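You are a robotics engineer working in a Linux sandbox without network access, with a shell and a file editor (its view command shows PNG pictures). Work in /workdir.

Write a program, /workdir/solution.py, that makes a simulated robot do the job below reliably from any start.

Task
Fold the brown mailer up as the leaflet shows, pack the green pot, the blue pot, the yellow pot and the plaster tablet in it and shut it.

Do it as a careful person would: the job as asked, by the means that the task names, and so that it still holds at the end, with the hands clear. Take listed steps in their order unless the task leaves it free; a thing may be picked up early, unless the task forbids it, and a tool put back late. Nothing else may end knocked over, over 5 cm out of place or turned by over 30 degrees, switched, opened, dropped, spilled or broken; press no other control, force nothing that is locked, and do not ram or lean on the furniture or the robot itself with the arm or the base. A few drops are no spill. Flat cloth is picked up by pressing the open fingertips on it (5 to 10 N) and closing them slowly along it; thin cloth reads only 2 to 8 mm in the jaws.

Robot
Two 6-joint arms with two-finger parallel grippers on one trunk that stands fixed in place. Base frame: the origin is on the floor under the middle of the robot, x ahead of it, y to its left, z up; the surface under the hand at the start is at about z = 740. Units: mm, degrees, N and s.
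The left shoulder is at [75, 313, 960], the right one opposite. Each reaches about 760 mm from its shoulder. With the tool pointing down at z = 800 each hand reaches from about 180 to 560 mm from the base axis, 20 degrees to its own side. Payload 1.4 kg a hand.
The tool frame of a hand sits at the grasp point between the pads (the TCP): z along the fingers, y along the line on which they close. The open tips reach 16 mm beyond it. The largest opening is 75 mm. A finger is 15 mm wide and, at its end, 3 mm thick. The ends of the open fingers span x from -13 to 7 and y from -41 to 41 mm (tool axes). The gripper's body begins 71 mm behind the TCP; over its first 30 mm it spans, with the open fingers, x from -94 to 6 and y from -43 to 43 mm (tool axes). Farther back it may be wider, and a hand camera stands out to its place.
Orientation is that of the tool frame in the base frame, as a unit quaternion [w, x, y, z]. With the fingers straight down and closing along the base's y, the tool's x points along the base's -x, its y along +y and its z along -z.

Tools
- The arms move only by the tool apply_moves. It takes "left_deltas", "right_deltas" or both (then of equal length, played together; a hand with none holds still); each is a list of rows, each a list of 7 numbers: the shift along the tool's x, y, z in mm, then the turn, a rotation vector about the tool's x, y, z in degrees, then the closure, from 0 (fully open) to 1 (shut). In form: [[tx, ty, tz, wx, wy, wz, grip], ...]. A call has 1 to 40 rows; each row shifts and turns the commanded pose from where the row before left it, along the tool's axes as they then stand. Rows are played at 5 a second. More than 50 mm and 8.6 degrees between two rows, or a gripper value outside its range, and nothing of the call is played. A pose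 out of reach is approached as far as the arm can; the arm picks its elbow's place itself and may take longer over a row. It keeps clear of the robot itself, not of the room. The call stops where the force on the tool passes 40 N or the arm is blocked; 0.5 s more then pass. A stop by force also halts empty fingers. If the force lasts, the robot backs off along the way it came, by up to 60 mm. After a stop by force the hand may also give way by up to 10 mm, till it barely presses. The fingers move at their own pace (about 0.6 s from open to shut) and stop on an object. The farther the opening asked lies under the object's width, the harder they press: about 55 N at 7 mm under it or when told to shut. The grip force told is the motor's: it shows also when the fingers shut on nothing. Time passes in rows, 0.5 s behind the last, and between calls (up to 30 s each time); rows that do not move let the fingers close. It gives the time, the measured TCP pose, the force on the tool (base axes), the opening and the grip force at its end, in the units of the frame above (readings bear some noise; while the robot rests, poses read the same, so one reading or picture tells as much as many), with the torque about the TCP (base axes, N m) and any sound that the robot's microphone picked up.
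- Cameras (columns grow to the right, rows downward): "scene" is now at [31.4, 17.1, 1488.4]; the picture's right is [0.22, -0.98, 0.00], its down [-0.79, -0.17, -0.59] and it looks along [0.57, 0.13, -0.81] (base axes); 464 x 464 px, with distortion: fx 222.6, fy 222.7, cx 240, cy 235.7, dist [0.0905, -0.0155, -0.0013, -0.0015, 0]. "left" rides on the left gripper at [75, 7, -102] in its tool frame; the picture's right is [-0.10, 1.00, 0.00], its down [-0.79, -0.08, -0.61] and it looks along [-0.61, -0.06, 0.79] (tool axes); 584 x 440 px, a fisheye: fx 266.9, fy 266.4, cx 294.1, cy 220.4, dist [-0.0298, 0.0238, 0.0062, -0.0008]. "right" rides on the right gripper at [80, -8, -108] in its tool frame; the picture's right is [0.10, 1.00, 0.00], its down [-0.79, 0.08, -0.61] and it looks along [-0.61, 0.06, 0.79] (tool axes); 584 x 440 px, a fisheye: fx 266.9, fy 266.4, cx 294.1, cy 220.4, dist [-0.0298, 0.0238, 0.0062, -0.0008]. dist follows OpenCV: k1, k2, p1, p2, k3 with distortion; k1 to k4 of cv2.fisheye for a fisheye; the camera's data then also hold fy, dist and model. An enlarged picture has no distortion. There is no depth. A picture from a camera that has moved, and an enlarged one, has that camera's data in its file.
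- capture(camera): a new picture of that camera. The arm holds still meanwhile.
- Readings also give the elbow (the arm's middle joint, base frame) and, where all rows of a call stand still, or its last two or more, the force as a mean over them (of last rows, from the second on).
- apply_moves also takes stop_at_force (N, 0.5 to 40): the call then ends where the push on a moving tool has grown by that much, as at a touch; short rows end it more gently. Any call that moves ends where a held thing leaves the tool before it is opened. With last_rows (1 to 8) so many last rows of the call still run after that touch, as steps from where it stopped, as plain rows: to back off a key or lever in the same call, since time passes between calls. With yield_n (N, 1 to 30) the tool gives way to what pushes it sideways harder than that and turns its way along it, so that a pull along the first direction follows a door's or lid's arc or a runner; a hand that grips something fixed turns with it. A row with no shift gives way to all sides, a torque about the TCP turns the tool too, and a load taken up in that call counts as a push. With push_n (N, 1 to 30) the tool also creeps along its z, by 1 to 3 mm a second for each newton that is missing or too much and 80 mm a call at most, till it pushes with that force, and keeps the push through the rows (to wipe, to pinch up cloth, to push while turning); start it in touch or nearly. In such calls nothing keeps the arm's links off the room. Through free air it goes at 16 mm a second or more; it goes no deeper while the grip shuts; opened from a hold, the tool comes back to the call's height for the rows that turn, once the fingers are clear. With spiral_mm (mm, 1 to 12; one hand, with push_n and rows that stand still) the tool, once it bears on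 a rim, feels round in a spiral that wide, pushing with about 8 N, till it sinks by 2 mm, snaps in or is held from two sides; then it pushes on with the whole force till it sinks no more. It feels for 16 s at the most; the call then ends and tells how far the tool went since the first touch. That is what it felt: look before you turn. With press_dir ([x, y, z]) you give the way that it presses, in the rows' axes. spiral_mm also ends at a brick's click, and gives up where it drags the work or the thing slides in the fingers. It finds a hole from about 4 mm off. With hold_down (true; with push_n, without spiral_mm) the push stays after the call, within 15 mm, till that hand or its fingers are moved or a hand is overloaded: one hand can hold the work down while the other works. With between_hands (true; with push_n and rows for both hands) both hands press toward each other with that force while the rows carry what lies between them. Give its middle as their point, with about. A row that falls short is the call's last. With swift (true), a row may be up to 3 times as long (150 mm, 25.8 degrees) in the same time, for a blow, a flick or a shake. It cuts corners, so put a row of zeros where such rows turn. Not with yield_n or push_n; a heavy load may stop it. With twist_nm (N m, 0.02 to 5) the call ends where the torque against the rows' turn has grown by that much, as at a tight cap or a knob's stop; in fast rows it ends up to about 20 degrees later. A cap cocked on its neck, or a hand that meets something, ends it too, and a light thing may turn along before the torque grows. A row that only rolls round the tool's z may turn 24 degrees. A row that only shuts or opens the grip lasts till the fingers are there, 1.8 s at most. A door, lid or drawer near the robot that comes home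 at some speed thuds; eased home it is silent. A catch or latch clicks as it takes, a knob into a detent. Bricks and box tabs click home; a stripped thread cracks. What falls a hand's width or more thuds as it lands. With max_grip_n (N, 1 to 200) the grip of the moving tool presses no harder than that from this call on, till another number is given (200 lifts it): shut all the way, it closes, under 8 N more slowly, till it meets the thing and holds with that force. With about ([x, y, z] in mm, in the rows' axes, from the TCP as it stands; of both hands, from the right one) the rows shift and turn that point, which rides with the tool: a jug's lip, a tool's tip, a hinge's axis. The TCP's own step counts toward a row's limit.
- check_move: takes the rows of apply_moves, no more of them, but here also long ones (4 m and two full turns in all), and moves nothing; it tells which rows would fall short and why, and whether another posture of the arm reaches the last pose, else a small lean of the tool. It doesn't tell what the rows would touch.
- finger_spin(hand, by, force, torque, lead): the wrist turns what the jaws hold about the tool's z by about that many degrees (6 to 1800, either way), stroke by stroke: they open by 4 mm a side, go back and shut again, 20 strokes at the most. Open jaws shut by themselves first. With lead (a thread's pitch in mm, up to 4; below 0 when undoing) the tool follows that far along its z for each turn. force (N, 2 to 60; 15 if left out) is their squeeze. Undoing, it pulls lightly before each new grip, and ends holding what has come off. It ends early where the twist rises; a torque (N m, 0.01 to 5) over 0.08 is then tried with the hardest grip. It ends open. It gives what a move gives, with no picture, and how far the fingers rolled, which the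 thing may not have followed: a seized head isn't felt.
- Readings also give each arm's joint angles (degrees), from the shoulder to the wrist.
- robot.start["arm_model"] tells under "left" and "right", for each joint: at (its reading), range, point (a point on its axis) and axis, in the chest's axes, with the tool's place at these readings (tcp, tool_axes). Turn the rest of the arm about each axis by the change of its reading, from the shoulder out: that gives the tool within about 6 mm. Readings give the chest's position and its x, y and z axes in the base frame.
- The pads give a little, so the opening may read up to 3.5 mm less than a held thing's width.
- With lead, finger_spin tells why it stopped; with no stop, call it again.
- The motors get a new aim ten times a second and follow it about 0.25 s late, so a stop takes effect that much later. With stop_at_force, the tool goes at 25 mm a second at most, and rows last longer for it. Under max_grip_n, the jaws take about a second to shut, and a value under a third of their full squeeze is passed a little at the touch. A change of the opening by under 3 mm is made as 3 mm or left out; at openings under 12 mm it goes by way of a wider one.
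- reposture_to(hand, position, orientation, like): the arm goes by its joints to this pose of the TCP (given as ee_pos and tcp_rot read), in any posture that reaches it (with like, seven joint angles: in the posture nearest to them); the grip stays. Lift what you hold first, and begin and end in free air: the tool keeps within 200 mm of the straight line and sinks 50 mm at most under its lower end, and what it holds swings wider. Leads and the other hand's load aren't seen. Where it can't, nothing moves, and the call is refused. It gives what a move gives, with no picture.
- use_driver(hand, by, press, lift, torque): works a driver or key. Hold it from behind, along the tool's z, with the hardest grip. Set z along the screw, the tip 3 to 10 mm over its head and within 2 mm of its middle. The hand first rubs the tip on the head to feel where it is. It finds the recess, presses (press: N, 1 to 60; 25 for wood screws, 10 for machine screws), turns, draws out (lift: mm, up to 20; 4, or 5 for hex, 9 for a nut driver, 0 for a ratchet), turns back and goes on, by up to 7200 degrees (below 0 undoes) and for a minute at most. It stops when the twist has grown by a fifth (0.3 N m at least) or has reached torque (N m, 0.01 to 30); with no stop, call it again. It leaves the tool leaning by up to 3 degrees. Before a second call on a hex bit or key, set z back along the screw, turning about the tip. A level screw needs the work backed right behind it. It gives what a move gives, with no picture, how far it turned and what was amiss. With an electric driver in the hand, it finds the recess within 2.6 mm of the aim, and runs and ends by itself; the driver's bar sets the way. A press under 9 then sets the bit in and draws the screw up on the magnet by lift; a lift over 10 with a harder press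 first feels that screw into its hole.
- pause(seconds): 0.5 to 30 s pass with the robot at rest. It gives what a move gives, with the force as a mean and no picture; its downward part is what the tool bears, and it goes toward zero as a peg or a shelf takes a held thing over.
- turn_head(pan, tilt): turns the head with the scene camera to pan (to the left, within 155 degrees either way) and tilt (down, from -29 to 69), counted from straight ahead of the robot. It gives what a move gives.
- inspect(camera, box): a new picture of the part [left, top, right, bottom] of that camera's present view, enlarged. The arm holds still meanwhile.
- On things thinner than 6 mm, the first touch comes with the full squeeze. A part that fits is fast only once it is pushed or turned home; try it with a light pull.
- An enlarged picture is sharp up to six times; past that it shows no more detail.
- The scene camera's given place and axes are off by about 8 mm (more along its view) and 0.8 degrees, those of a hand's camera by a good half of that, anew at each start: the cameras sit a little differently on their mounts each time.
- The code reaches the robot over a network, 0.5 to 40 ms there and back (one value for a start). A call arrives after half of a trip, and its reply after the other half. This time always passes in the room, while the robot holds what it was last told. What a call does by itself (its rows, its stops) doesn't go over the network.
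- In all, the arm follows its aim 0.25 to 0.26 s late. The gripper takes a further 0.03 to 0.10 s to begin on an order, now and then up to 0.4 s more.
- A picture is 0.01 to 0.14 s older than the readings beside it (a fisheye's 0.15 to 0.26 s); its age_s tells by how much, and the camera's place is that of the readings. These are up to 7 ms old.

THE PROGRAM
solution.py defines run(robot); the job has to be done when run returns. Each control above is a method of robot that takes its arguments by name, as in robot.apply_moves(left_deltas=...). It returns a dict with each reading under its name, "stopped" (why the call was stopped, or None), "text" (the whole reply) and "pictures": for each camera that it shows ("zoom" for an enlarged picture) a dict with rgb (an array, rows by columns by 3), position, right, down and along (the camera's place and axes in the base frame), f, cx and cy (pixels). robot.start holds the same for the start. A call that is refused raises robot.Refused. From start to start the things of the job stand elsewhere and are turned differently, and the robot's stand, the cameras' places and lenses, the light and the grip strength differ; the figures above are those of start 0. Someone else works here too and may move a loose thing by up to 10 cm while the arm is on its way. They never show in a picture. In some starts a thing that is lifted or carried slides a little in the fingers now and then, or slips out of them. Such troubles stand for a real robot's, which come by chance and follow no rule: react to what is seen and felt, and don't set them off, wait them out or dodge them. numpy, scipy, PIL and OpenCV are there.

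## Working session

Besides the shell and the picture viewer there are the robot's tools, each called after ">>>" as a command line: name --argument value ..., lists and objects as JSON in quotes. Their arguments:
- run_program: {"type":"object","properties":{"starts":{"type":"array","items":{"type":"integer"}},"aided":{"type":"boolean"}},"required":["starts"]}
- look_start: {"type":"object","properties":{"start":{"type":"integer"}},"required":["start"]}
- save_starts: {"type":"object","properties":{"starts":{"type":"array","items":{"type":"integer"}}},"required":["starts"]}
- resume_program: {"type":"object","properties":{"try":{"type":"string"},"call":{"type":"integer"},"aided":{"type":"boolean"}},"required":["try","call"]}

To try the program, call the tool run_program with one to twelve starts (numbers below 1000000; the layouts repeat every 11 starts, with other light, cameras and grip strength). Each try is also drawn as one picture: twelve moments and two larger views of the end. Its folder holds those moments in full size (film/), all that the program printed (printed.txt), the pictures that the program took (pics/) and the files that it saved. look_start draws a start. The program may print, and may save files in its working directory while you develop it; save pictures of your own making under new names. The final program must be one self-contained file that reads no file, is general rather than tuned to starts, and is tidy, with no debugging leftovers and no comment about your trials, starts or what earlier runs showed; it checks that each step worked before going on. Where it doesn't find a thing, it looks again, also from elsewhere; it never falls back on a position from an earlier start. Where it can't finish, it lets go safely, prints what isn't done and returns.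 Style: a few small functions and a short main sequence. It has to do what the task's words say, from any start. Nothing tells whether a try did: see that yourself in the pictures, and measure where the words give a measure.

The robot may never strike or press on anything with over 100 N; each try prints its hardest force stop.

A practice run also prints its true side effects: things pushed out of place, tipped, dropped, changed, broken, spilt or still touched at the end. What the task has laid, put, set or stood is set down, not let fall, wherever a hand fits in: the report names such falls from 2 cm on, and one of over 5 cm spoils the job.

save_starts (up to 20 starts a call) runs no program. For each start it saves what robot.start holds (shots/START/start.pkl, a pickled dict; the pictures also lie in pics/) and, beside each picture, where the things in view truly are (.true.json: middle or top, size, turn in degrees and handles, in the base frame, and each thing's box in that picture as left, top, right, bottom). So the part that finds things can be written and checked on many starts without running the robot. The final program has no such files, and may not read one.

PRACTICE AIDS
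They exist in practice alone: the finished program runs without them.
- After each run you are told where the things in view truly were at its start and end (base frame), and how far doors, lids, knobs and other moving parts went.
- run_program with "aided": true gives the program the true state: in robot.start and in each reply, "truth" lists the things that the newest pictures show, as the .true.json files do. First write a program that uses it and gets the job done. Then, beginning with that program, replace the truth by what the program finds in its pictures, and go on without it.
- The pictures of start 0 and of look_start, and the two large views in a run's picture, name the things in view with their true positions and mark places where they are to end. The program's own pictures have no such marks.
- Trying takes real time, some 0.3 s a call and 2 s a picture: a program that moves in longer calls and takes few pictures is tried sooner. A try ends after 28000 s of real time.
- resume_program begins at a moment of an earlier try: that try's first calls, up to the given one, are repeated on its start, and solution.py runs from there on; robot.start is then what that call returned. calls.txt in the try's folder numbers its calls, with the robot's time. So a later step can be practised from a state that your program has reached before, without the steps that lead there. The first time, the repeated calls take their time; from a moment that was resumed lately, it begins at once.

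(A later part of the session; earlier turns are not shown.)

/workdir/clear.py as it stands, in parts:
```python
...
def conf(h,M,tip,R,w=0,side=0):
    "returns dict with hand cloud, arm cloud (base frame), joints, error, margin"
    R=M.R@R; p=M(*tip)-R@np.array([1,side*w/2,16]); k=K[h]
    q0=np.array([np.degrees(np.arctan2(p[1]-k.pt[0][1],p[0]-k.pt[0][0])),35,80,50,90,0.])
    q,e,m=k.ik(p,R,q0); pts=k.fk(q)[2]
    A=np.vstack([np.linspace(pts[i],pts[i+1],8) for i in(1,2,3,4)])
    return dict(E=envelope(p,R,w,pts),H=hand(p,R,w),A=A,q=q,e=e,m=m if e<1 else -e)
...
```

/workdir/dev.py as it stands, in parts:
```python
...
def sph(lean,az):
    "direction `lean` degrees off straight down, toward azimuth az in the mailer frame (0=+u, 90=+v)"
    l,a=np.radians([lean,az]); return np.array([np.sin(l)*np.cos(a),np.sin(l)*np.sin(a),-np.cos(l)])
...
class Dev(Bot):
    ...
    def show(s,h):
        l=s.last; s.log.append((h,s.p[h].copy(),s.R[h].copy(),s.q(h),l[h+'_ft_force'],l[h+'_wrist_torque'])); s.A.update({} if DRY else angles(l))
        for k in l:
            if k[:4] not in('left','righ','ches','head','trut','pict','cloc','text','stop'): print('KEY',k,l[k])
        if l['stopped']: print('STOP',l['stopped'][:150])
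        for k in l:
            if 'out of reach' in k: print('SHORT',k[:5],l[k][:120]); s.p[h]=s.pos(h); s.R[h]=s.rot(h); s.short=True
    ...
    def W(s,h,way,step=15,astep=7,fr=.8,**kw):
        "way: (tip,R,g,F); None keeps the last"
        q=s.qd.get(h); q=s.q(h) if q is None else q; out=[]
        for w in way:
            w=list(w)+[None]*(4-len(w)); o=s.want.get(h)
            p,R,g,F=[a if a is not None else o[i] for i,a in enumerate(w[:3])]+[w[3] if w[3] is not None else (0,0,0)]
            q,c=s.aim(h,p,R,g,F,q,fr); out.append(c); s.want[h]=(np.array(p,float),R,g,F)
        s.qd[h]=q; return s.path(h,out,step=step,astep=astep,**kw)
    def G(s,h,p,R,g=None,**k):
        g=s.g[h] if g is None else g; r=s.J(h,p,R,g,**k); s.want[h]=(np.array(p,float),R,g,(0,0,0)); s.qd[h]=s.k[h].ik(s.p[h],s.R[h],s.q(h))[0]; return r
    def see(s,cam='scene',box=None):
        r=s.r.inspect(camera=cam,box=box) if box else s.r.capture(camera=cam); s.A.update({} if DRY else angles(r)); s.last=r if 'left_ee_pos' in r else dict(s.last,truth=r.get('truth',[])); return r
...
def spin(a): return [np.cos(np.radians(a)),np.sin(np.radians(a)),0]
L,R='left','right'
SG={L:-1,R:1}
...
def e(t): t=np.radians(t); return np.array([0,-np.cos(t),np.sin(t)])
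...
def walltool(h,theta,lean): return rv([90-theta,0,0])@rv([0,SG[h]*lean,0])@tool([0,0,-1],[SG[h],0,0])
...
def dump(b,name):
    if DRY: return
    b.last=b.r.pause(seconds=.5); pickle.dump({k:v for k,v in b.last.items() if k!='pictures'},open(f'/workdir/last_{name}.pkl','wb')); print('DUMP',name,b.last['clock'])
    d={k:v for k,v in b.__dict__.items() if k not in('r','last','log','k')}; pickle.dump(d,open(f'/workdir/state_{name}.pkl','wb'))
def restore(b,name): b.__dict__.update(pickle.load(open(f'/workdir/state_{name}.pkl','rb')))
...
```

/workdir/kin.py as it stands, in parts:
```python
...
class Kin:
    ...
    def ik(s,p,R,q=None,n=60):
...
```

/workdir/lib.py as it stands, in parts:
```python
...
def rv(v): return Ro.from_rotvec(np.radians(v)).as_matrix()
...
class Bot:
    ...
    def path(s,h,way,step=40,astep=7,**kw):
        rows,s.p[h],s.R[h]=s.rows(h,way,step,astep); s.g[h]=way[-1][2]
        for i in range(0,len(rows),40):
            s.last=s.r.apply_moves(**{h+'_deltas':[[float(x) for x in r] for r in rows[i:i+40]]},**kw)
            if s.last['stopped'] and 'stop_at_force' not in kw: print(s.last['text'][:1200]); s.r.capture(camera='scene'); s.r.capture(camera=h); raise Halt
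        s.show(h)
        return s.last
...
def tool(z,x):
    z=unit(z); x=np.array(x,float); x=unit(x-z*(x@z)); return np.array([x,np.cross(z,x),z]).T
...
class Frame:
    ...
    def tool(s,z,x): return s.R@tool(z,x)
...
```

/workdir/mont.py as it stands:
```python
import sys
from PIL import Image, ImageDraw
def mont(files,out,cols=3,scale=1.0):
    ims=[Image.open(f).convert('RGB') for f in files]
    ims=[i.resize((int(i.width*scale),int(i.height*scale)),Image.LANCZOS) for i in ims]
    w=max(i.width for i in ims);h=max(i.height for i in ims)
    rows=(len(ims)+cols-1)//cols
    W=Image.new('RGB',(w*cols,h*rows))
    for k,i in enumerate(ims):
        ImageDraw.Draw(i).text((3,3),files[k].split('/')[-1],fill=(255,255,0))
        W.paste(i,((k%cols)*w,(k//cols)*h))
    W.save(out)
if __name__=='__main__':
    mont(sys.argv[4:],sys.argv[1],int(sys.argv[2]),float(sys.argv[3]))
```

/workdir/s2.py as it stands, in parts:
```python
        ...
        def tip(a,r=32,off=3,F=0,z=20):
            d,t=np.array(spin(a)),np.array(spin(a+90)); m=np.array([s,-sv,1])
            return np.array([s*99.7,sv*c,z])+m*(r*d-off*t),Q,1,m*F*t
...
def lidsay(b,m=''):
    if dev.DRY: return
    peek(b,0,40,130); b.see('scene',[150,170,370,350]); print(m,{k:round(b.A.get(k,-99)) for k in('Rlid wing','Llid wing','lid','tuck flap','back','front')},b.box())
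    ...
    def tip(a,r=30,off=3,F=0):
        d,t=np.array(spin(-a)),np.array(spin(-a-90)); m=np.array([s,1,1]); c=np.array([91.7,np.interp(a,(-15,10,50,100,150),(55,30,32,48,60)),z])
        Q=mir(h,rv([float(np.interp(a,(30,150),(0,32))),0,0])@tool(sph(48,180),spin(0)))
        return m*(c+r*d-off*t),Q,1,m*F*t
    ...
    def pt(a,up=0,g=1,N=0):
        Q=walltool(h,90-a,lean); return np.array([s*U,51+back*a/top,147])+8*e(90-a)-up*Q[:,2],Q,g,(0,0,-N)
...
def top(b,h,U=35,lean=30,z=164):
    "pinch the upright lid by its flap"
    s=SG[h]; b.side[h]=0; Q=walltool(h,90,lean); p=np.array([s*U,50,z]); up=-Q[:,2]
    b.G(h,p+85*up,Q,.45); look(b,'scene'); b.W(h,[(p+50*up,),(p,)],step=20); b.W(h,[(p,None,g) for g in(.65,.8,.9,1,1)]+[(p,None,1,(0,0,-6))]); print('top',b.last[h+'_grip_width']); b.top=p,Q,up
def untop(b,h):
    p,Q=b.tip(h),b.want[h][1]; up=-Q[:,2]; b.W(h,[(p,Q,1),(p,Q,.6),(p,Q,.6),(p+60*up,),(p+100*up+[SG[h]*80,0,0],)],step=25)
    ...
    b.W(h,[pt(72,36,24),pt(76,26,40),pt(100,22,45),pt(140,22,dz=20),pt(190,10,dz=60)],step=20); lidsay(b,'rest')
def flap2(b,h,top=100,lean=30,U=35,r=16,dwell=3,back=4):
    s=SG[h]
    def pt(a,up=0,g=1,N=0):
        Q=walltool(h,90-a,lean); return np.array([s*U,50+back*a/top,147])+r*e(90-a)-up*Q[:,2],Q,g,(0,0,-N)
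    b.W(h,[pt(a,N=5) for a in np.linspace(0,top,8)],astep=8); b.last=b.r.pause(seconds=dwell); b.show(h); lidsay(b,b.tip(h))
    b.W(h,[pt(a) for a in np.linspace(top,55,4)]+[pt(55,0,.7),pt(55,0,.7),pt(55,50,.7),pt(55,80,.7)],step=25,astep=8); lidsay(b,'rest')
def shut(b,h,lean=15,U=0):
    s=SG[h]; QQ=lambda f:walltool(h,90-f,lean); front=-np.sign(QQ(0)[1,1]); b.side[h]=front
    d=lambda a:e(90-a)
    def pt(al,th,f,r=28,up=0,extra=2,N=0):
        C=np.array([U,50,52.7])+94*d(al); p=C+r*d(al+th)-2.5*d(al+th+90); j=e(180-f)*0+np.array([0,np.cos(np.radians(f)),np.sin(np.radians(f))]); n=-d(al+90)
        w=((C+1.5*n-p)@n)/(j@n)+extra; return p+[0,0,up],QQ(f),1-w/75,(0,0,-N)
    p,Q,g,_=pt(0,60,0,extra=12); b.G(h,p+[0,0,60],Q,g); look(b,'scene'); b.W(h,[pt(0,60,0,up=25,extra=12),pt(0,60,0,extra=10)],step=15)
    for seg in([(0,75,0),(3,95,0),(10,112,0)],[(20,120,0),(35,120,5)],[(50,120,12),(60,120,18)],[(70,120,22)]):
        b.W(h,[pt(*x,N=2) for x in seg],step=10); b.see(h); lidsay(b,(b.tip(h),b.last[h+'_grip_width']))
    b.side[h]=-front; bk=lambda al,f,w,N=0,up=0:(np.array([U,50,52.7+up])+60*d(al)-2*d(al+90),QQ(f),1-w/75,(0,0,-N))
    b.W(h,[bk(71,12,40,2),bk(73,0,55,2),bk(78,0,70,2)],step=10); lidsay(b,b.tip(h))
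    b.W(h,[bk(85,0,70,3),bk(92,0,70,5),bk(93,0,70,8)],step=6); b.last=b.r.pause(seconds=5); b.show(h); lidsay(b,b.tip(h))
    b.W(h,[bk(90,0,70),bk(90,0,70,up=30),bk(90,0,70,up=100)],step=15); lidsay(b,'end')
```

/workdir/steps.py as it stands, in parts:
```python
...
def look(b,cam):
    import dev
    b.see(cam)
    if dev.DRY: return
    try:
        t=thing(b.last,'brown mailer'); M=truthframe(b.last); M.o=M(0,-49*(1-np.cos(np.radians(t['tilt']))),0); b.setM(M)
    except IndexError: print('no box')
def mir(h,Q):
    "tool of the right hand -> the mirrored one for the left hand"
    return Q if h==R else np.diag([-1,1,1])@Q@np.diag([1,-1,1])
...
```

```bash
cd /workdir; cat > t1.py <<'EOF'
from clear import *
from dev import *
print(K[R].lim)
for x0,y0,yaw in((410,0,-90),(450,0,-90),(500,0,-90),(410,0,-110),(410,0,-70),(410,-60,-90)):
  M=Frame(x0,y0,yaw)
  for cam in(1,-1):
    out=[]
    for lean in(0,15,30,45,60,75):
        q=None; ok=-1
        for a in range(0,140,5):
            Q=walltool(R,90-a,lean)@(np.eye(3) if cam>0 else rv([0,0,180])); p=np.array([35,50,147])+16*e(90-a)
            if q is None: c=conf(R,M,p,Q); q,er,m=c['q'],c['e'],c['m']
            else: q,er,m=K[R].ik(M(*p)-M.R@Q@[1,0,16],M.R@Q,q)
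            if er>1 or m<3: break
            ok=a
        out.append(ok)
    print(x0,y0,yaw,'out' if cam>0 else 'in',out)
EOF
python3 t1.py
```

```text
[[-148.  173.]
 [ -88.  118.]
 [   2.  175.]
 [ -88.   88.]
 [   2.  178.]
 [-118.  118.]]
410 0 -90 out [-1, 85, 80, 75, 75, 75]
410 0 -90 in [-1, 5, 75, 75, 80, -1]
450 0 -90 out [-1, -1, 80, 80, 80, 80]
450 0 -90 in [-1, 80, 80, 80, 90, -1]
500 0 -90 out [-1, -1, -1, 85, 85, 90]
500 0 -90 in [-1, -1, -1, -1, -1, -1]
410 0 -110 out [-1, 85, 85, 75, 70, 60]
410 0 -110 in [-1, -1, -1, -1, -1, -1]
410 0 -70 out [-1, -1, 80, 80, 85, -1]
410 0 -70 in [-1, 80, 80, 85, 90, -1]
410 -60 -90 out [85, 80, 75, 75, 75, 75]
410 -60 -90 in [80, 75, 75, 75, 80, 90]
```

```bash
cd /workdir; python3 - <<'EOF'
s=open('s2.py').read()
s=s.replace("def flap2(b,h,top=100,lean=30,U=35,r=16,dwell=3,back=4):","def flap2(b,h,top=74,lean=30,U=35,r=16,dwell=3,back=14):")
s=s.replace("[pt(a) for a in np.linspace(top,55,4)]+[pt(55,0,.7),pt(55,0,.7),pt(55,50,.7),pt(55,80,.7)]","[pt(a) for a in np.linspace(top,42,4)]+[pt(42,0,.7),pt(42,0,.7),pt(42,50,.7),pt(42,80,.7)]")
s=s.replace("pt(0,60,0,extra=12); b.G(h,p+[0,0,60],Q,g); look(b,'scene'); b.W(h,[pt(0,60,0,up=25,extra=12),pt(0,60,0,extra=10)],step=15)","pt(0,42,0,extra=14); b.G(h,p+[0,0,60],Q,g); look(b,'scene'); b.W(h,[pt(0,42,0,up=25,extra=14),pt(0,42,0,extra=14)],step=15)")
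s=s.replace("[(0,75,0),(3,95,0),(10,112,0)]","[(0,58,0),(0,75,0)],[(3,95,0),(10,112,0)]")
open('s2.py','w').write(s)
EOF
python3 dry.py packed
```

```text
cmd calls 38 time 70Traceback (most recent call last):
  File "/workdir/dry.py", line 67, in <module>
    with contextlib.redirect_stdout(out): runpy.run_path(sys.argv[2] if len(sys.argv)>2 else 'solution.py')['run'](f)
                                          ~~~~~~~~~~~~~~~~~~~~~~~~~~~~~~~~~~~~~~~~~~~~~~~~~~~~~~~~~~~~~~~~~~~~~~~~^^^
  File "solution.py", line 6, in run
    top(b,L); wing3(b,R); untop(b,L); dump(b,'wingR'); top(b,R); wing3(b,L); dump(b,'wings'); flap2(b,R); dump(b,'flap'); shut(b,R); dump(b,'shut')
                                                                                                                          ~~~~^^^^^
  File "/workdir/s2.py", line 163, in shut
    p,Q,g,_=pt(0,42,0,extra=14); b.G(h,p+[0,0,60],Q,g); look(b,'scene'); b.W(h,[pt(0,42,0,up=25,extra=14),pt(0,42,0,extra=14)],step=15)
                                 ~~~^^^^^^^^^^^^^^^^^^
  File "/workdir/dev.py", line 47, in G
    g=s.g[h] if g is None else g; r=s.J(h,p,R,g,**k); s.want[h]=(np.array(p,float),R,g,(0,0,0)); s.qd[h]=s.k[h].ik(s.p[h],s.R[h],s.q(h))[0]; return r
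                                    ~~~^^^^^^^^^^^^^
  File "/workdir/dev.py", line 27, in J
    g=s.g[h] if g is None else g; return s.goj(h,*s.pose(h,p,R,g),**k)
                                         ~~~~~^^^^^^^^^^^^^^^^^^^^^^^^
  File "/workdir/lib.py", line 21, in goj
    assert e<1 and m>0,(q1,e,m)
           ^^^^^^^^^^^
AssertionError: (array([ 36.6,  60.6,  11.4,  88. ,  78. , -52.4]), np.float64(30.587431077037103), np.float64(0.0))
```

```bash
cd /workdir; sed -i 's/def shut(b,h,lean=15,U=0)/def shut(b,h,lean=28,U=0)/; s/b.G(h,p+\[0,0,60\],Q,g); look(b,.scene.); b.W(h,\[pt(0,42/b.G(h,p+[s*25,0,50],Q,g); look(b,"scene"); b.W(h,[pt(0,42/' s2.py; python3 dry.py packed
```

```text
cmd calls 55 time 89

phys calls 55 time 84
```

>>> resume_program --try "060_start0" --call 258 --aided true

```text
start 0: the program ran to its end; ended at 537 s after 114 calls; force stops 0; side effects: none; picture: runs/063_start0/film.png
truly, at the start (base frame, mm): brown mailer middle [416.0, 61.0, 741.0], turned -94.0 degrees; green pot middle [593.0, 257.0, 754.0], turned 108.0 degrees; brown mailer inside top [420.0, 60.0, 743.0], turned -94.0 degrees; blue pot middle [528.0, 335.0, 754.0], turned 101.0 degrees; yellow pot middle [586.0, -125.0, 754.0], turned 15.0 degrees; plaster tablet middle [559.0, -211.0, 750.0], turned -95.0 degrees; tall blue weir middle [500.0, -400.0, 784.0], turned -90.0 degrees; middle yellow weir middle [500.0, -440.0, 779.0], turned -90.0 degrees; trap lid middle [388.0, -595.0, 753.0], turned -90.0 degrees; low green weir middle [500.0, -360.0, 774.0], turned -90.0 degrees; trap tank middle [570.0, -609.0, 792.0], turned -90.0 degrees; brown mailer left inner wall middle [428.0, 246.0, 741.0], turned to 0.0 degrees (shut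 90.0, open 0.0); brown mailer right inner wall middle [404.0, -125.0, 741.0], turned to 0.0 degrees (shut 90.0, open 0.0); brown mailer left wall top middle [426.0, 218.0, 741.0], turned to 0.0 degrees (shut 90.0, open 0.0); plate middle [680.0, 690.0, 831.0], turned 90.0 degrees; brown mailer left front ear middle [351.0, 186.0, 741.0], turned to -0.0 degrees (shut 90.0, open 0.0)
truly, at the end (base frame, mm): brown mailer middle [432.0, 3.0, 741.0], turned -83.0 degrees; green pot middle [429.0, 68.0, 757.0], turned 46.0 degrees; blue pot middle [436.0, 23.0, 757.0], turned 22.0 degrees; yellow pot middle [434.0, -18.0, 757.0], turned 84.0 degrees; plaster tablet middle [441.0, -58.0, 753.0], turned 4.0 degrees; brown mailer tuck flap middle [382.0, -3.0, 848.0], turned to 41.1 degrees (shut 90.0, open 0.0); brown mailer lid middle [441.0, 4.0, 821.0], turned to 51.3 degrees (shut 90.0, open 0.0); brown mailer left lid wing middle [429.0, 114.0, 824.0], turned to -10.6 degrees (shut 90.0, open 0.0); brown mailer front wall middle [383.0, -3.0, 767.0], turned to 89.9 degrees (shut 90.0, open 0.0); brown mailer right lid wing middle [457.0, -104.0, 824.0], turned to -10.1 degrees (shut 90.0, open 0.0); brown mailer left wall top middle [419.0, 103.0, 792.0], turned to 95.0 degrees (shut 90.0, open 0.0); brown mailer right wall top middle [444.0, -96.0, 792.0], turned to 95.0 degrees (shut 90.0, open 0.0); brown mailer right front ear middle [417.0, -100.0, 766.0], turned to 89.4 degrees (shut 90.0, open 0.0); brown mailer left outer wall middle [418.0, 106.0, 767.0], turned to 89.5 degrees (shut 90.0, open 0.0); brown mailer right inner wall middle [444.0, -92.0, 767.0], turned to 84.2 degrees (shut 90.0, open 0.0); brown mailer left inner wall middle [419.0, 99.0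, 767.0], turned to 84.2 degrees (shut 90.0, open 0.0)
truly, parts that move: brown mailer left inner wall turns from 90 (shut) to 0 (open) degrees: 0 at the start, 0 to 98.5 on the way, 84.2 at the end; brown mailer right inner wall turns from 90 (shut) to 0 (open) degrees: 0 at the start, 0 to 98.5 on the way, 84.2 at the end; brown mailer left wall top turns from 90 (shut) to 0 (open) degrees: 0 at the start, 0 to 95.2 on the way, 95 at the end; brown mailer left front ear turns from 90 (shut) to 0 (open) degrees: -0 at the start, -0 to 89.4 on the way, 89.4 at the end; brown mailer left lid wing turns from 90 (shut) to 0 (open) degrees: 0.7 at the start, -12.9 to 20.5 on the way, -10.6 at the end; brown mailer right wall top turns from 90 (shut) to 0 (open) degrees: 80.7 at the start, 80.6 to 95.1 on the way, 95 at the end; brown mailer right lid wing turns from 90 (shut) to 0 (open) degrees: 0.3 at the start, -23 to 22.4 on the way, -10.1 at the end; brown mailer right outer wall turns from 90 (shut) to 0 (open) degrees: 89.5 at the start, 89.4 to 89.5 on the way, 89.4 at the end
: 91, 'front': 89}  box[-1 -4  1] yaw-92.0 tilt0
[ 72.6  51.4 106. ] {'Rlid wing': 9, 'Llid wing': 1, 'lid': 0, 'tuck flap': -2, 'back': 91, 'front': 89}  box[-2 -4  1] yaw-92.0 tilt0
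(array([ 68.4,  48.3, 104.8]), 9.0, 0.0) {'Rlid wing': 8, 'Llid wing': 1, 'lid': 1, 'tuck flap': -3, 'back': 91, 'front': 89}  box[-2 -4  1] yaw-92.0 tilt0
rest {'Rlid wing': 7, 'Llid wing': 1, 'lid': 0, 'tuck flap': -1, 'back': 90, 'front': 89}  box[  2 -10   1] yaw-93.0 tilt0
DUMP wingR 464.6
top 2.2
[-112.1   34.9   94.3] {'Rlid wing': 7, 'Llid wing': 20, 'lid': -2, 'tuck flap': 0, 'back': 90, 'front': 90}  box[ 3 -5  1] yaw-84.0 tilt0
[-71.7  52.9 107.3] {'Rlid wing': 7, 'Llid wing': 8, 'lid': 0, 'tuck flap': -2, 'back': 91, 'front': 90}  box[ 3 -4  1] yaw-85.0 tilt0
(array([-68.8,  51.5, 103.6]), 9.2, 0.2) {'Rlid wing': 7, 'Llid wing': 7, 'lid': 0, 'tuck flap': -2, 'back': 91, 'front': 90}  box[ 3 -4  1] yaw-85.0 tilt0
rest {'Rlid wing': 7, 'Llid wing': 6, 'lid': 0, 'tuck flap': -2, 'back': 91, 'front': 90}  box[ 1 -7  1] yaw-85.0 tilt0
DUMP wings 497.4
[ 34.4  46.9 152.3] {'Rlid wing': 7, 'Llid wing': 6, 'lid': 2, 'tuck flap': 85, 'back': 90, 'front': 90}  box[-1 -8 13] yaw-86.0 tilt13
rest {'Rlid wing': 7, 'Llid wing': 6, 'lid': 1, 'tuck flap': 45, 'back': 90, 'front': 90}  box[-7 13  1] yaw-84.0 tilt0
DUMP flap 509.5
(array([ -1.1,  26. , 160.7]), 30.0) {'Rlid wing': 7, 'Llid wing': 6, 'lid': 5, 'tuck flap': 52, 'back': 91, 'front': 90}  box[0 0 1] yaw-84.0 tilt0
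(array([ -1.4,   9.9, 150.6]), 30.1) {'Rlid wing': 7, 'Llid wing': 6, 'lid': 12, 'tuck flap': 72, 'back': 92, 'front': 90}  box[0 0 1] yaw-84.0 tilt0
(array([ -0.2, -37.2, 111.5]), 33.4) {'Rlid wing': 0, 'Llid wing': 0, 'lid': 49, 'tuck flap': 72, 'back': 91, 'front': 90}  box[0 0 1] yaw-84.0 tilt0
(array([ -0.6, -47.4,  70.3]), 36.5) {'Rlid wing': -16, 'Llid wing': 0, 'lid': 73, 'tuck flap': 63, 'back': 91, 'front': 90}  box[-1 12  1] yaw-83.0 tilt0
(array([ -1. , -44.7,  56.6]), 42.7) {'Rlid wing': -18, 'Llid wing': 0, 'lid': 79, 'tuck flap': 61, 'back': 91, 'front': 90}  box[-1 18  1] yaw-82.0 tilt0
[-3.   2.7 77.1] {'Rlid wing': -11, 'Llid wing': -13, 'lid': 72, 'tuck flap': 47, 'back': 91, 'front': 90}  box[-1 19  1] yaw-82.0 tilt0
[-2.3 -3.  59.3] {'Rlid wing': -23, 'Llid wing': -13, 'lid': 86, 'tuck flap': 41, 'back': 92, 'front': 90}  box[-1 19  1] yaw-82.0 tilt0
end {'Rlid wing': -10, 'Llid wing': -11, 'lid': 51, 'tuck flap': 41, 'back': 92, 'front': 90}  box[ 0 17  1] yaw-83.0 tilt0
DUMP shut 537.0
```

```bash
cd /workdir; head -12 runs/063_start0/printed.txt; ls runs/063_start0/pics/*zoom.png | head -30 | tr '\n' ' '
```

```text
hold [-66.5  26.8   2.7]
DUMP straight 434.6
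top 2.2
[111.3  34.7  95.8] {'Rlid wing': 22, 'Llid wing': 1, 'lid': 0, 'tuck flap': -1, 'back': 91, 'front': 89}  box[-1 -4  1] yaw-92.0 tilt0
[ 72.6  51.4 106. ] {'Rlid wing': 9, 'Llid wing': 1, 'lid': 0, 'tuck flap': -2, 'back': 91, 'front': 89}  box[-2 -4  1] yaw-92.0 tilt0
(array([ 68.4,  48.3, 104.8]), 9.0, 0.0) {'Rlid wing': 8, 'Llid wing': 1, 'lid': 1, 'tuck flap': -3, 'back': 91, 'front': 89}  box[-2 -4  1] yaw-92.0 tilt0
rest {'Rlid wing': 7, 'Llid wing': 1, 'lid': 0, 'tuck flap': -1, 'back': 90, 'front': 89}  box[  2 -10   1] yaw-93.0 tilt0
DUMP wingR 464.6
top 2.2
[-112.1   34.9   94.3] {'Rlid wing': 7, 'Llid wing': 20, 'lid': -2, 'tuck flap': 0, 'back': 90, 'front': 90}  box[ 3 -5  1] yaw-84.0 tilt0
[-71.7  52.9 107.3] {'Rlid wing': 7, 'Llid wing': 8, 'lid': 0, 'tuck flap': -2, 'back': 91, 'front': 90}  box[ 3 -4  1] yaw-85.0 tilt0
(array([-68.8,  51.5, 103.6]), 9.2, 0.2) {'Rlid wing': 7, 'Llid wing': 7, 'lid': 0, 'tuck flap': -2, 'back': 91, 'front': 90}  box[ 3 -4  1] yaw-85.0 tilt0
runs/063_start0/pics/329_zoom.png runs/063_start0/pics/330_zoom.png runs/063_start0/pics/333_zoom.png runs/063_start0/pics/334_zoom.png runs/063_start0/pics/339_zoom.png runs/063_start0/pics/340_zoom.png runs/063_start0/pics/343_zoom.png runs/063_start0/pics/344_zoom.png runs/063_start0/pics/356_zoom.png runs/063_start0/pics/357_zoom.png runs/063_start0/pics/360_zoom.png runs/063_start0/pics/361_zoom.png runs/063_start0/pics/366_zoom.png runs/063_start0/pics/367_zoom.png runs/063_start0/pics/370_zoom.png runs/063_start0/pics/371_zoom.png runs/063_start0/pics/376_zoom.png runs/063_start0/pics/377_zoom.png runs/063_start0/pics/380_zoom.png runs/063_start0/pics/381_zoom.png runs/063_start0/pics/389_zoom.png runs/063_start0/pics/390_zoom.png runs/063_start0/pics/394_zoom.png runs/063_start0/pics/395_zoom.png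 runs/063_start0/pics/399_zoom.png runs/063_start0/pics/400_zoom.png runs/063_start0/pics/404_zoom.png runs/063_start0/pics/405_zoom.png runs/063_start0/pics/409_zoom.png runs/063_start0/pics/410_zoom.png 
```

View /workdir/runs/063_start0/film.png

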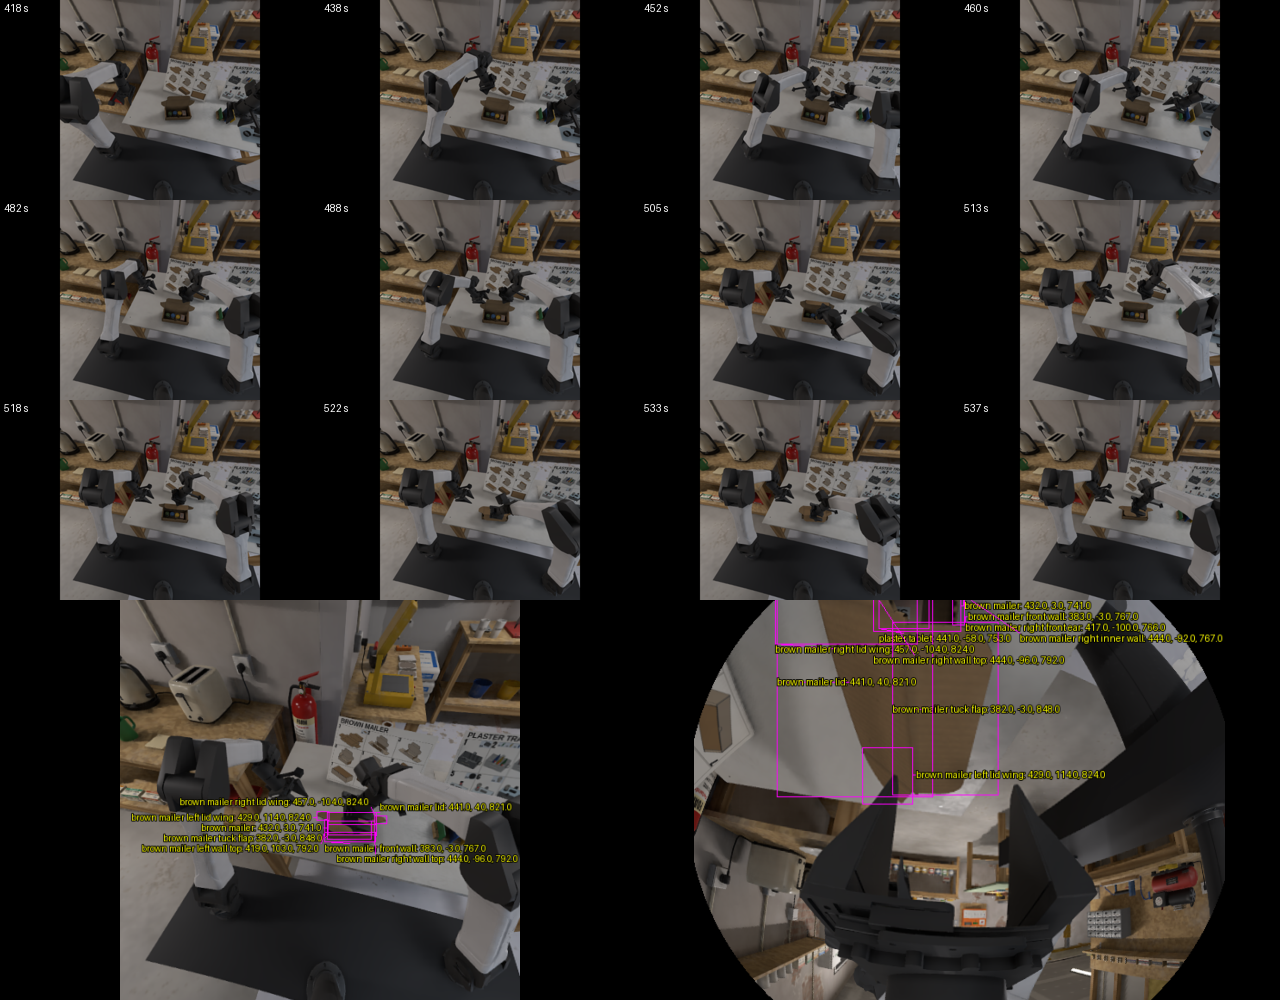

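```bash
cd /workdir; P=runs/063_start0/pics; ls $P/*right.png | tr '\n' ' '; python3 mont.py m.png 3 0.9 $P/330_zoom.png $P/334_zoom.png $P/357_zoom.png $P/361_zoom.png $P/337_right.png $P/377_zoom.png
```

```text
runs/063_start0/pics/337_right.png runs/063_start0/pics/387_right.png runs/063_start0/pics/392_right.png runs/063_start0/pics/397_right.png runs/063_start0/pics/402_right.png runs/063_start0/pics/407_right.png 
```

View /workdir/m.png

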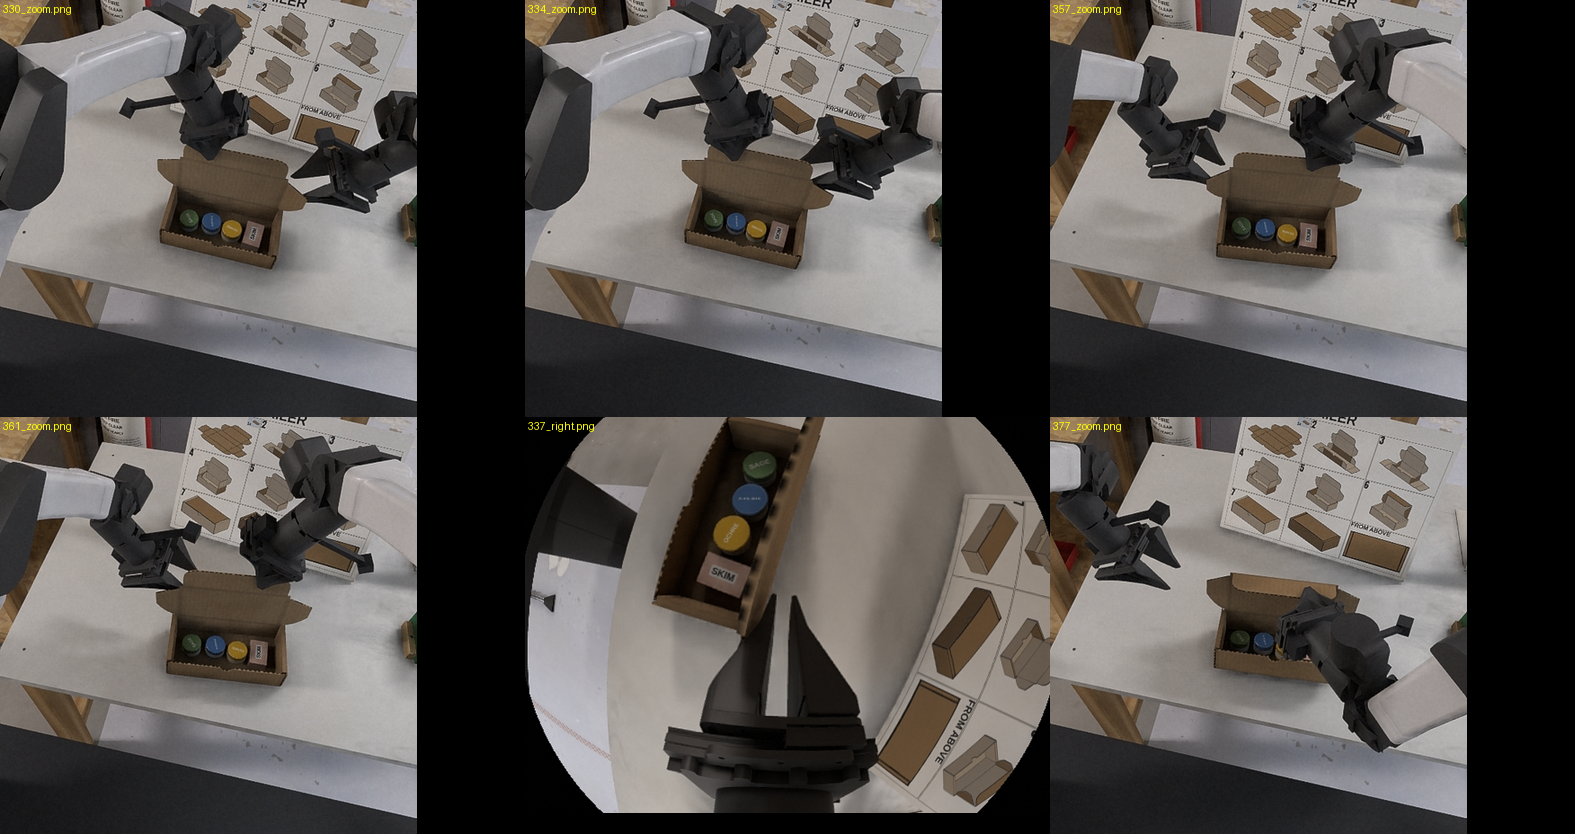

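```bash
cd /workdir
cat >> s2.py <<'EOF'
def wing3(b,h,z=100,w=45,dwell=3,spinz=8):
    s=SG[h]; Q=mir(h,rv([0,0,spinz])@tool(sph(33,180),spin(180))); b.side[h]=-np.sign(Q[1,1])
    pt=lambda u,v,w=w,F=(0,0,0),dz=0:((s*u,v,z+dz),Q,1-w/75,np.array(F)*[s,1,1])
    b.G(h,*pt(190,75,dz=70)[:3]); look(b,'scene'); b.W(h,[pt(150,72,dz=20),pt(118,70)],step=20)
    b.W(h,[pt(118,42,F=(0,-2.5,0)),pt(116,25,F=(-1,-3,0)),pt(108,15,F=(-2.5,-2,0))],step=10); lidsay(b,b.tip(h))
    b.W(h,[pt(96,14,F=(-3,0,0)),pt(82,20,F=(-3,1,0)),pt(73,28,F=(-2,2,0))],step=10); lidsay(b,b.tip(h))
    b.W(h,[pt(72,30,26),pt(71,35,17),pt(71,40,10),pt(71,40,10)],step=10); b.last=b.r.pause(seconds=dwell); b.show(h); b.see(h); lidsay(b,(b.tip(h),b.last[h+'_grip_width'],b.last[h+'_finger_force']))
    b.W(h,[pt(72,32,24),pt(76,22,40),pt(100,16,45),pt(140,16,dz=20),pt(190,10,dz=60)],step=20); lidsay(b,'rest')
def wing4(b,h,lean=48,z=100,r=20,dwell=3):
    s=SG[h]; b.side[h]=0; m=np.array([s,1,1]); c=np.array([91.7,47,z])
    Q=lambda a:mir(h,rv([0,0,-a])@tool(sph(lean,180),spin(0)))
    pt=lambda a,up=0,g=1:(m*(c+r*np.array(spin(-a)))-up*Q(a)[:,2],Q(a),g)
    b.G(h,*pt(0,90,.5)); look(b,'scene'); b.W(h,[pt(0,45,.5),pt(0,0,.5)],step=20); b.W(h,[pt(0,0,g) for g in(.7,.85,1,1)]); print('wing',b.last[h+'_grip_width'])
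    b.W(h,[pt(a) for a in np.linspace(0,100,8)],astep=8); lidsay(b,b.tip(h))
    b.side[h]=np.sign(s*Q(100)[0,1])
    push=lambda a,A,w,F=3,r=24:(m*(c+r*np.array(spin(-a))-4*np.array(spin(-a-90))),Q(A),1-w/75,m*F*np.array(spin(-a-90)))
    b.W(h,[push(105,100,12,1),push(110,98,26,2),push(120,95,40),push(140,90,40),push(160,88,40),push(180,88,40,4)],step=10); b.last=b.r.pause(seconds=dwell); b.show(h); b.see(h); lidsay(b,b.tip(h))
    b.W(h,[push(150,88,40,0),push(120,88,50,0,30),push(100,88,60,0,60),(push(100,88,60,0,90)[0]+[s*40,0,60],)],step=20); lidsay(b,'rest')
EOF
cat > solution.py <<'EOF'
import sys,os; sys.path.insert(0,'/workdir')
from s2 import *
import dev
def run(robot):
    b=Dev(robot); restore(b,'straight')
    top(b,L); wing3(b,R); untop(b,L); dump(b,'wingR'); top(b,R,60); wing4(b,L); dump(b,'wings')
EOF
python3 dry.py straight; grep -n pause runs/063_start0/calls.txt | tail -12
```

```text
!! call 24 {'gap': (-6, 'body', 'body', 9)}
cmd calls 27 time 47
!! call 24 {'gap': (-5, 'w1', 'body', 8)}
phys calls 27 time 44
177:177 294.2 s pause
197:197 322.8 s pause
258:258 419.4 s pause
267:267 434.6 s pause
284:284 457.3 s pause
294:294 464.6 s pause
311:311 493.2 s pause
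320:320 497.4 s pause
322:322 504.5 s pause
330:330 509.5 s pause
364:364 532.9 s pause
372:372 537.0 s pause
```

```bash
cd /workdir; sed -i "s/top(b,R,60);/top(b,R,62,48);/" solution.py; python3 dry.py straight
```

```text
cmd calls 27 time 47

phys calls 27 time 45
```

>>> resume_program --try "063_start0" --call 267 --aided true

```text
start 0: the program ran to its end; ended at 495 s after 50 calls; force stops 0; side effects: post box flap is still touched; picture: runs/064_start0/film.png
truly, at the start (base frame, mm): brown mailer middle [416.0, 61.0, 741.0], turned -94.0 degrees; green pot middle [593.0, 257.0, 754.0], turned 108.0 degrees; brown mailer inside top [420.0, 60.0, 743.0], turned -94.0 degrees; blue pot middle [528.0, 335.0, 754.0], turned 101.0 degrees; yellow pot middle [586.0, -125.0, 754.0], turned 15.0 degrees; plaster tablet middle [559.0, -211.0, 750.0], turned -95.0 degrees; tall blue weir middle [500.0, -400.0, 784.0], turned -90.0 degrees; middle yellow weir middle [500.0, -440.0, 779.0], turned -90.0 degrees; trap lid middle [388.0, -595.0, 753.0], turned -90.0 degrees; low green weir middle [500.0, -360.0, 774.0], turned -90.0 degrees; trap tank middle [570.0, -609.0, 792.0], turned -90.0 degrees; brown mailer left inner wall middle [428.0, 246.0, 741.0], turned to 0.0 degrees (shut 90.0, open 0.0); brown mailer right inner wall middle [404.0, -125.0, 741.0], turned to 0.0 degrees (shut 90.0, open 0.0); brown mailer left wall top middle [426.0, 218.0, 741.0], turned to 0.0 degrees (shut 90.0, open 0.0); plate middle [680.0, 690.0, 831.0], turned 90.0 degrees; brown mailer left front ear middle [351.0, 186.0, 741.0], turned to -0.0 degrees (shut 90.0, open 0.0)
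truly, at the end (base frame, mm): brown mailer middle [412.0, -5.0, 741.0], turned -89.0 degrees; green pot middle [411.0, 57.0, 757.0], turned 38.0 degrees; brown mailer inside top [416.0, -5.0, 743.0], turned -89.0 degrees; blue pot middle [416.0, 14.0, 757.0], turned 16.0 degrees; yellow pot middle [411.0, -25.0, 757.0], turned 76.0 degrees; plaster tablet middle [415.0, -65.0, 753.0], turned -5.0 degrees; brown mailer tuck flap middle [463.0, -4.0, 909.0], turned to 2.1 degrees (shut 90.0, open 0.0); brown mailer right lid wing middle [447.0, -94.0, 841.0], turned to 96.8 degrees (shut 90.0, open 0.0); brown mailer lid middle [462.0, -4.0, 840.0], turned to -0.7 degrees (shut 90.0, open 0.0); brown mailer left lid wing middle [443.0, 96.0, 841.0], turned to 64.5 degrees (shut 90.0, open 0.0); brown mailer left wall top middle [410.0, 95.0, 793.0], turned to 82.6 degrees (shut 90.0, open 0.0); brown mailer right wall top middle [415.0, -105.0, 793.0], turned to 80.6 degrees (shut 90.0, open 0.0); brown mailer left front ear middle [381.0, 94.0, 766.0], turned to 89.4 degrees (shut 90.0, open 0.0); brown mailer left inner wall middle [410.0, 91.0, 769.0], turned to 96.5 degrees (shut 90.0, open 0.0); brown mailer left outer wall middle [410.0, 99.0, 767.0], turned to 89.5 degrees (shut 90.0, open 0.0); brown mailer right inner wall middle [415.0, -101.0, 769.0], turned to 98.5 degrees (shut 90.0, open 0.0)
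truly, parts that move: brown mailer left inner wall turns from 90 (shut) to 0 (open) degrees: 0 at the start, 0 to 98.5 on the way, 96.5 at the end; brown mailer right inner wall turns from 90 (shut) to 0 (open) degrees: 0 at the start, 0 to 98.5 on the way, 98.5 at the end; brown mailer left wall top turns from 90 (shut) to 0 (open) degrees: 0 at the start, 0 to 82.6 on the way, 82.6 at the end; brown mailer left front ear turns from 90 (shut) to 0 (open) degrees: -0 at the start, -0 to 89.4 on the way, 89.4 at the end; brown mailer left lid wing turns from 90 (shut) to 0 (open) degrees: 0.7 at the start, -0.1 to 118.8 on the way, 64.5 at the end; brown mailer right wall top turns from 90 (shut) to 0 (open) degrees: 80.7 at the start, 80.6 to 80.7 on the way, 80.6 at the end; brown mailer right lid wing turns from 90 (shut) to 0 (open) degrees: 0.3 at the start, 0.3 to 167.5 on the way, 96.8 at the end; brown mailer right outer wall turns from 90 (shut) to 0 (open) degrees: 89.5 at the start, 89.5 to 89.5 on the way, 89.5 at the end
top 2.2
[105.6   7.8  98.4] {'Rlid wing': 72, 'Llid wing': 1, 'lid': -1, 'tuck flap': 0, 'back': 90, 'front': 89}  box[-1 -3  1] yaw-92.0 tilt0
[ 69.8  28.5 104.4] {'Rlid wing': 140, 'Llid wing': 1, 'lid': -1, 'tuck flap': 1, 'back': 90, 'front': 89}  box[ 0 -2  2] yaw-91.0 tilt0
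(array([ 68.6,  40.7, 100.9]), 8.5, 1.4) {'Rlid wing': 168, 'Llid wing': 1, 'lid': -1, 'tuck flap': 1, 'back': 90, 'front': 89}  box[ 0 -2  1] yaw-91.0 tilt0
rest {'Rlid wing': 97, 'Llid wing': 1, 'lid': -1, 'tuck flap': 1, 'back': 90, 'front': 89}  box[ 0 -2  1] yaw-91.0 tilt0
DUMP wingR 465.5
top 2.2
wing 2.2
[-85.2  24.6  98.9] {'Rlid wing': 97, 'Llid wing': 98, 'lid': 0, 'tuck flap': 1, 'back': 90, 'front': 90}  box[1 0 2] yaw-88.0 tilt0
[-83.8  43.2  98.8] {'Rlid wing': 97, 'Llid wing': 115, 'lid': 2, 'tuck flap': 3, 'back': 90, 'front': 90}  box[1 4 4] yaw-90.0 tilt3
rest {'Rlid wing': 97, 'Llid wing': 64, 'lid': -1, 'tuck flap': 2, 'back': 90, 'front': 90}  box[2 2 1] yaw-89.0 tilt0
DUMP wings 495.2
```

```bash
cd /workdir
python3 - <<'EOF'
s=open('s2.py').read()
s=s.replace("pt(116,25,F=(-1,-3,0)),pt(108,15,F=(-2.5,-2,0))","pt(116,29,F=(-1,-2.5,0)),pt(108,21,F=(-2.5,-1.5,0))").replace("pt(96,14,F=(-3,0,0)),pt(82,20,F=(-3,1,0))","pt(96,19,F=(-3,0,0)),pt(82,22,F=(-3,1,0))")
s+='''
def shut(b,h,lean=28,U=0,r=28):
    s=SG[h]; QQ=lambda f:walltool(h,90-f,lean); front=-np.sign(QQ(0)[1,1]); b.side[h]=front
    d=lambda a:e(90-a); H=np.array([U,48.5,52.7])
    def pt(al,th,f,up=0,extra=2,Ml=100,mix=0):
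        C=H+94*d(al); p=C+r*d(al+th)-2.5*d(al+th+90); j=np.array([0,np.cos(np.radians(f)),np.sin(np.radians(f))]); n=-d(al+90)
        w=((C+1.5*n-p)@n)/(j@n)+extra; Fn=160*np.clip((th-42)/43,0,1)/r; t=np.radians(th)
        F=Fn*d(al+th+90)+(Ml-Fn*(r+94*np.cos(t)))/(94*np.sin(t))*d(al+th)
        return p+[0,0,up],QQ(f),1-w/75,(1-mix)*F+mix*np.array([0,0,-3])
    p,Q,g,_=pt(0,42,0,extra=14); b.G(h,p+[s*25,0,50],Q,g); look(b,"scene"); b.W(h,[pt(0,42,0,up=25,extra=14,Ml=0),pt(0,42,0,extra=14,Ml=0)],step=15)
    for seg in([pt(0,58,0,extra=10),pt(0,75,0,extra=6)],[pt(2,92,0),pt(5,108,0),pt(10,120,0)],[pt(22,120,0,Ml=165),pt(35,120,5,Ml=165,mix=.5)],[pt(50,120,12,mix=1),pt(60,120,18,mix=1)],[pt(70,120,22,mix=1)]):
        b.W(h,seg,step=10); b.see(h); lidsay(b,(b.tip(h),seg[-1][0],b.last[h+'_grip_width']))
    b.side[h]=-front; bk=lambda al,f,w,N=0,up=0:(H+[0,0,up]+60*d(al)-2*d(al+90),QQ(f),1-w/75,(0,0,-N))
    b.W(h,[bk(71,12,40,2),bk(73,0,55,2),bk(78,0,70,3)],step=10); lidsay(b,b.tip(h))
    b.W(h,[bk(85,0,70,4),bk(92,0,70,6),bk(93,0,70,9)],step=6); b.last=b.r.pause(seconds=5); b.show(h); lidsay(b,b.tip(h))
    b.W(h,[bk(90,0,70),bk(90,0,70,up=30),bk(90,0,70,up=100)],step=15); lidsay(b,'end')
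'''
open('s2.py','w').write(s)
EOF
cat > solution.py <<'EOF'
import sys,os; sys.path.insert(0,'/workdir')
from s2 import *
import dev
def run(robot):
    b=Dev(robot); restore(b,'wingR')
    top(b,R); wing3(b,L); dump(b,'wings'); flap2(b,R,back=8); dump(b,'flap'); shut(b,R); dump(b,'shut')
EOF
python3 dry.py wingR; grep -n pause runs/064_start0/calls.txt | tail -5
```

```text
cmd calls 33 time 53

phys calls 33 time 50
267:267 434.6 s pause
284:284 458.4 s pause
294:294 465.5 s pause
308:308 491.5 s pause
317:317 495.2 s pause
```

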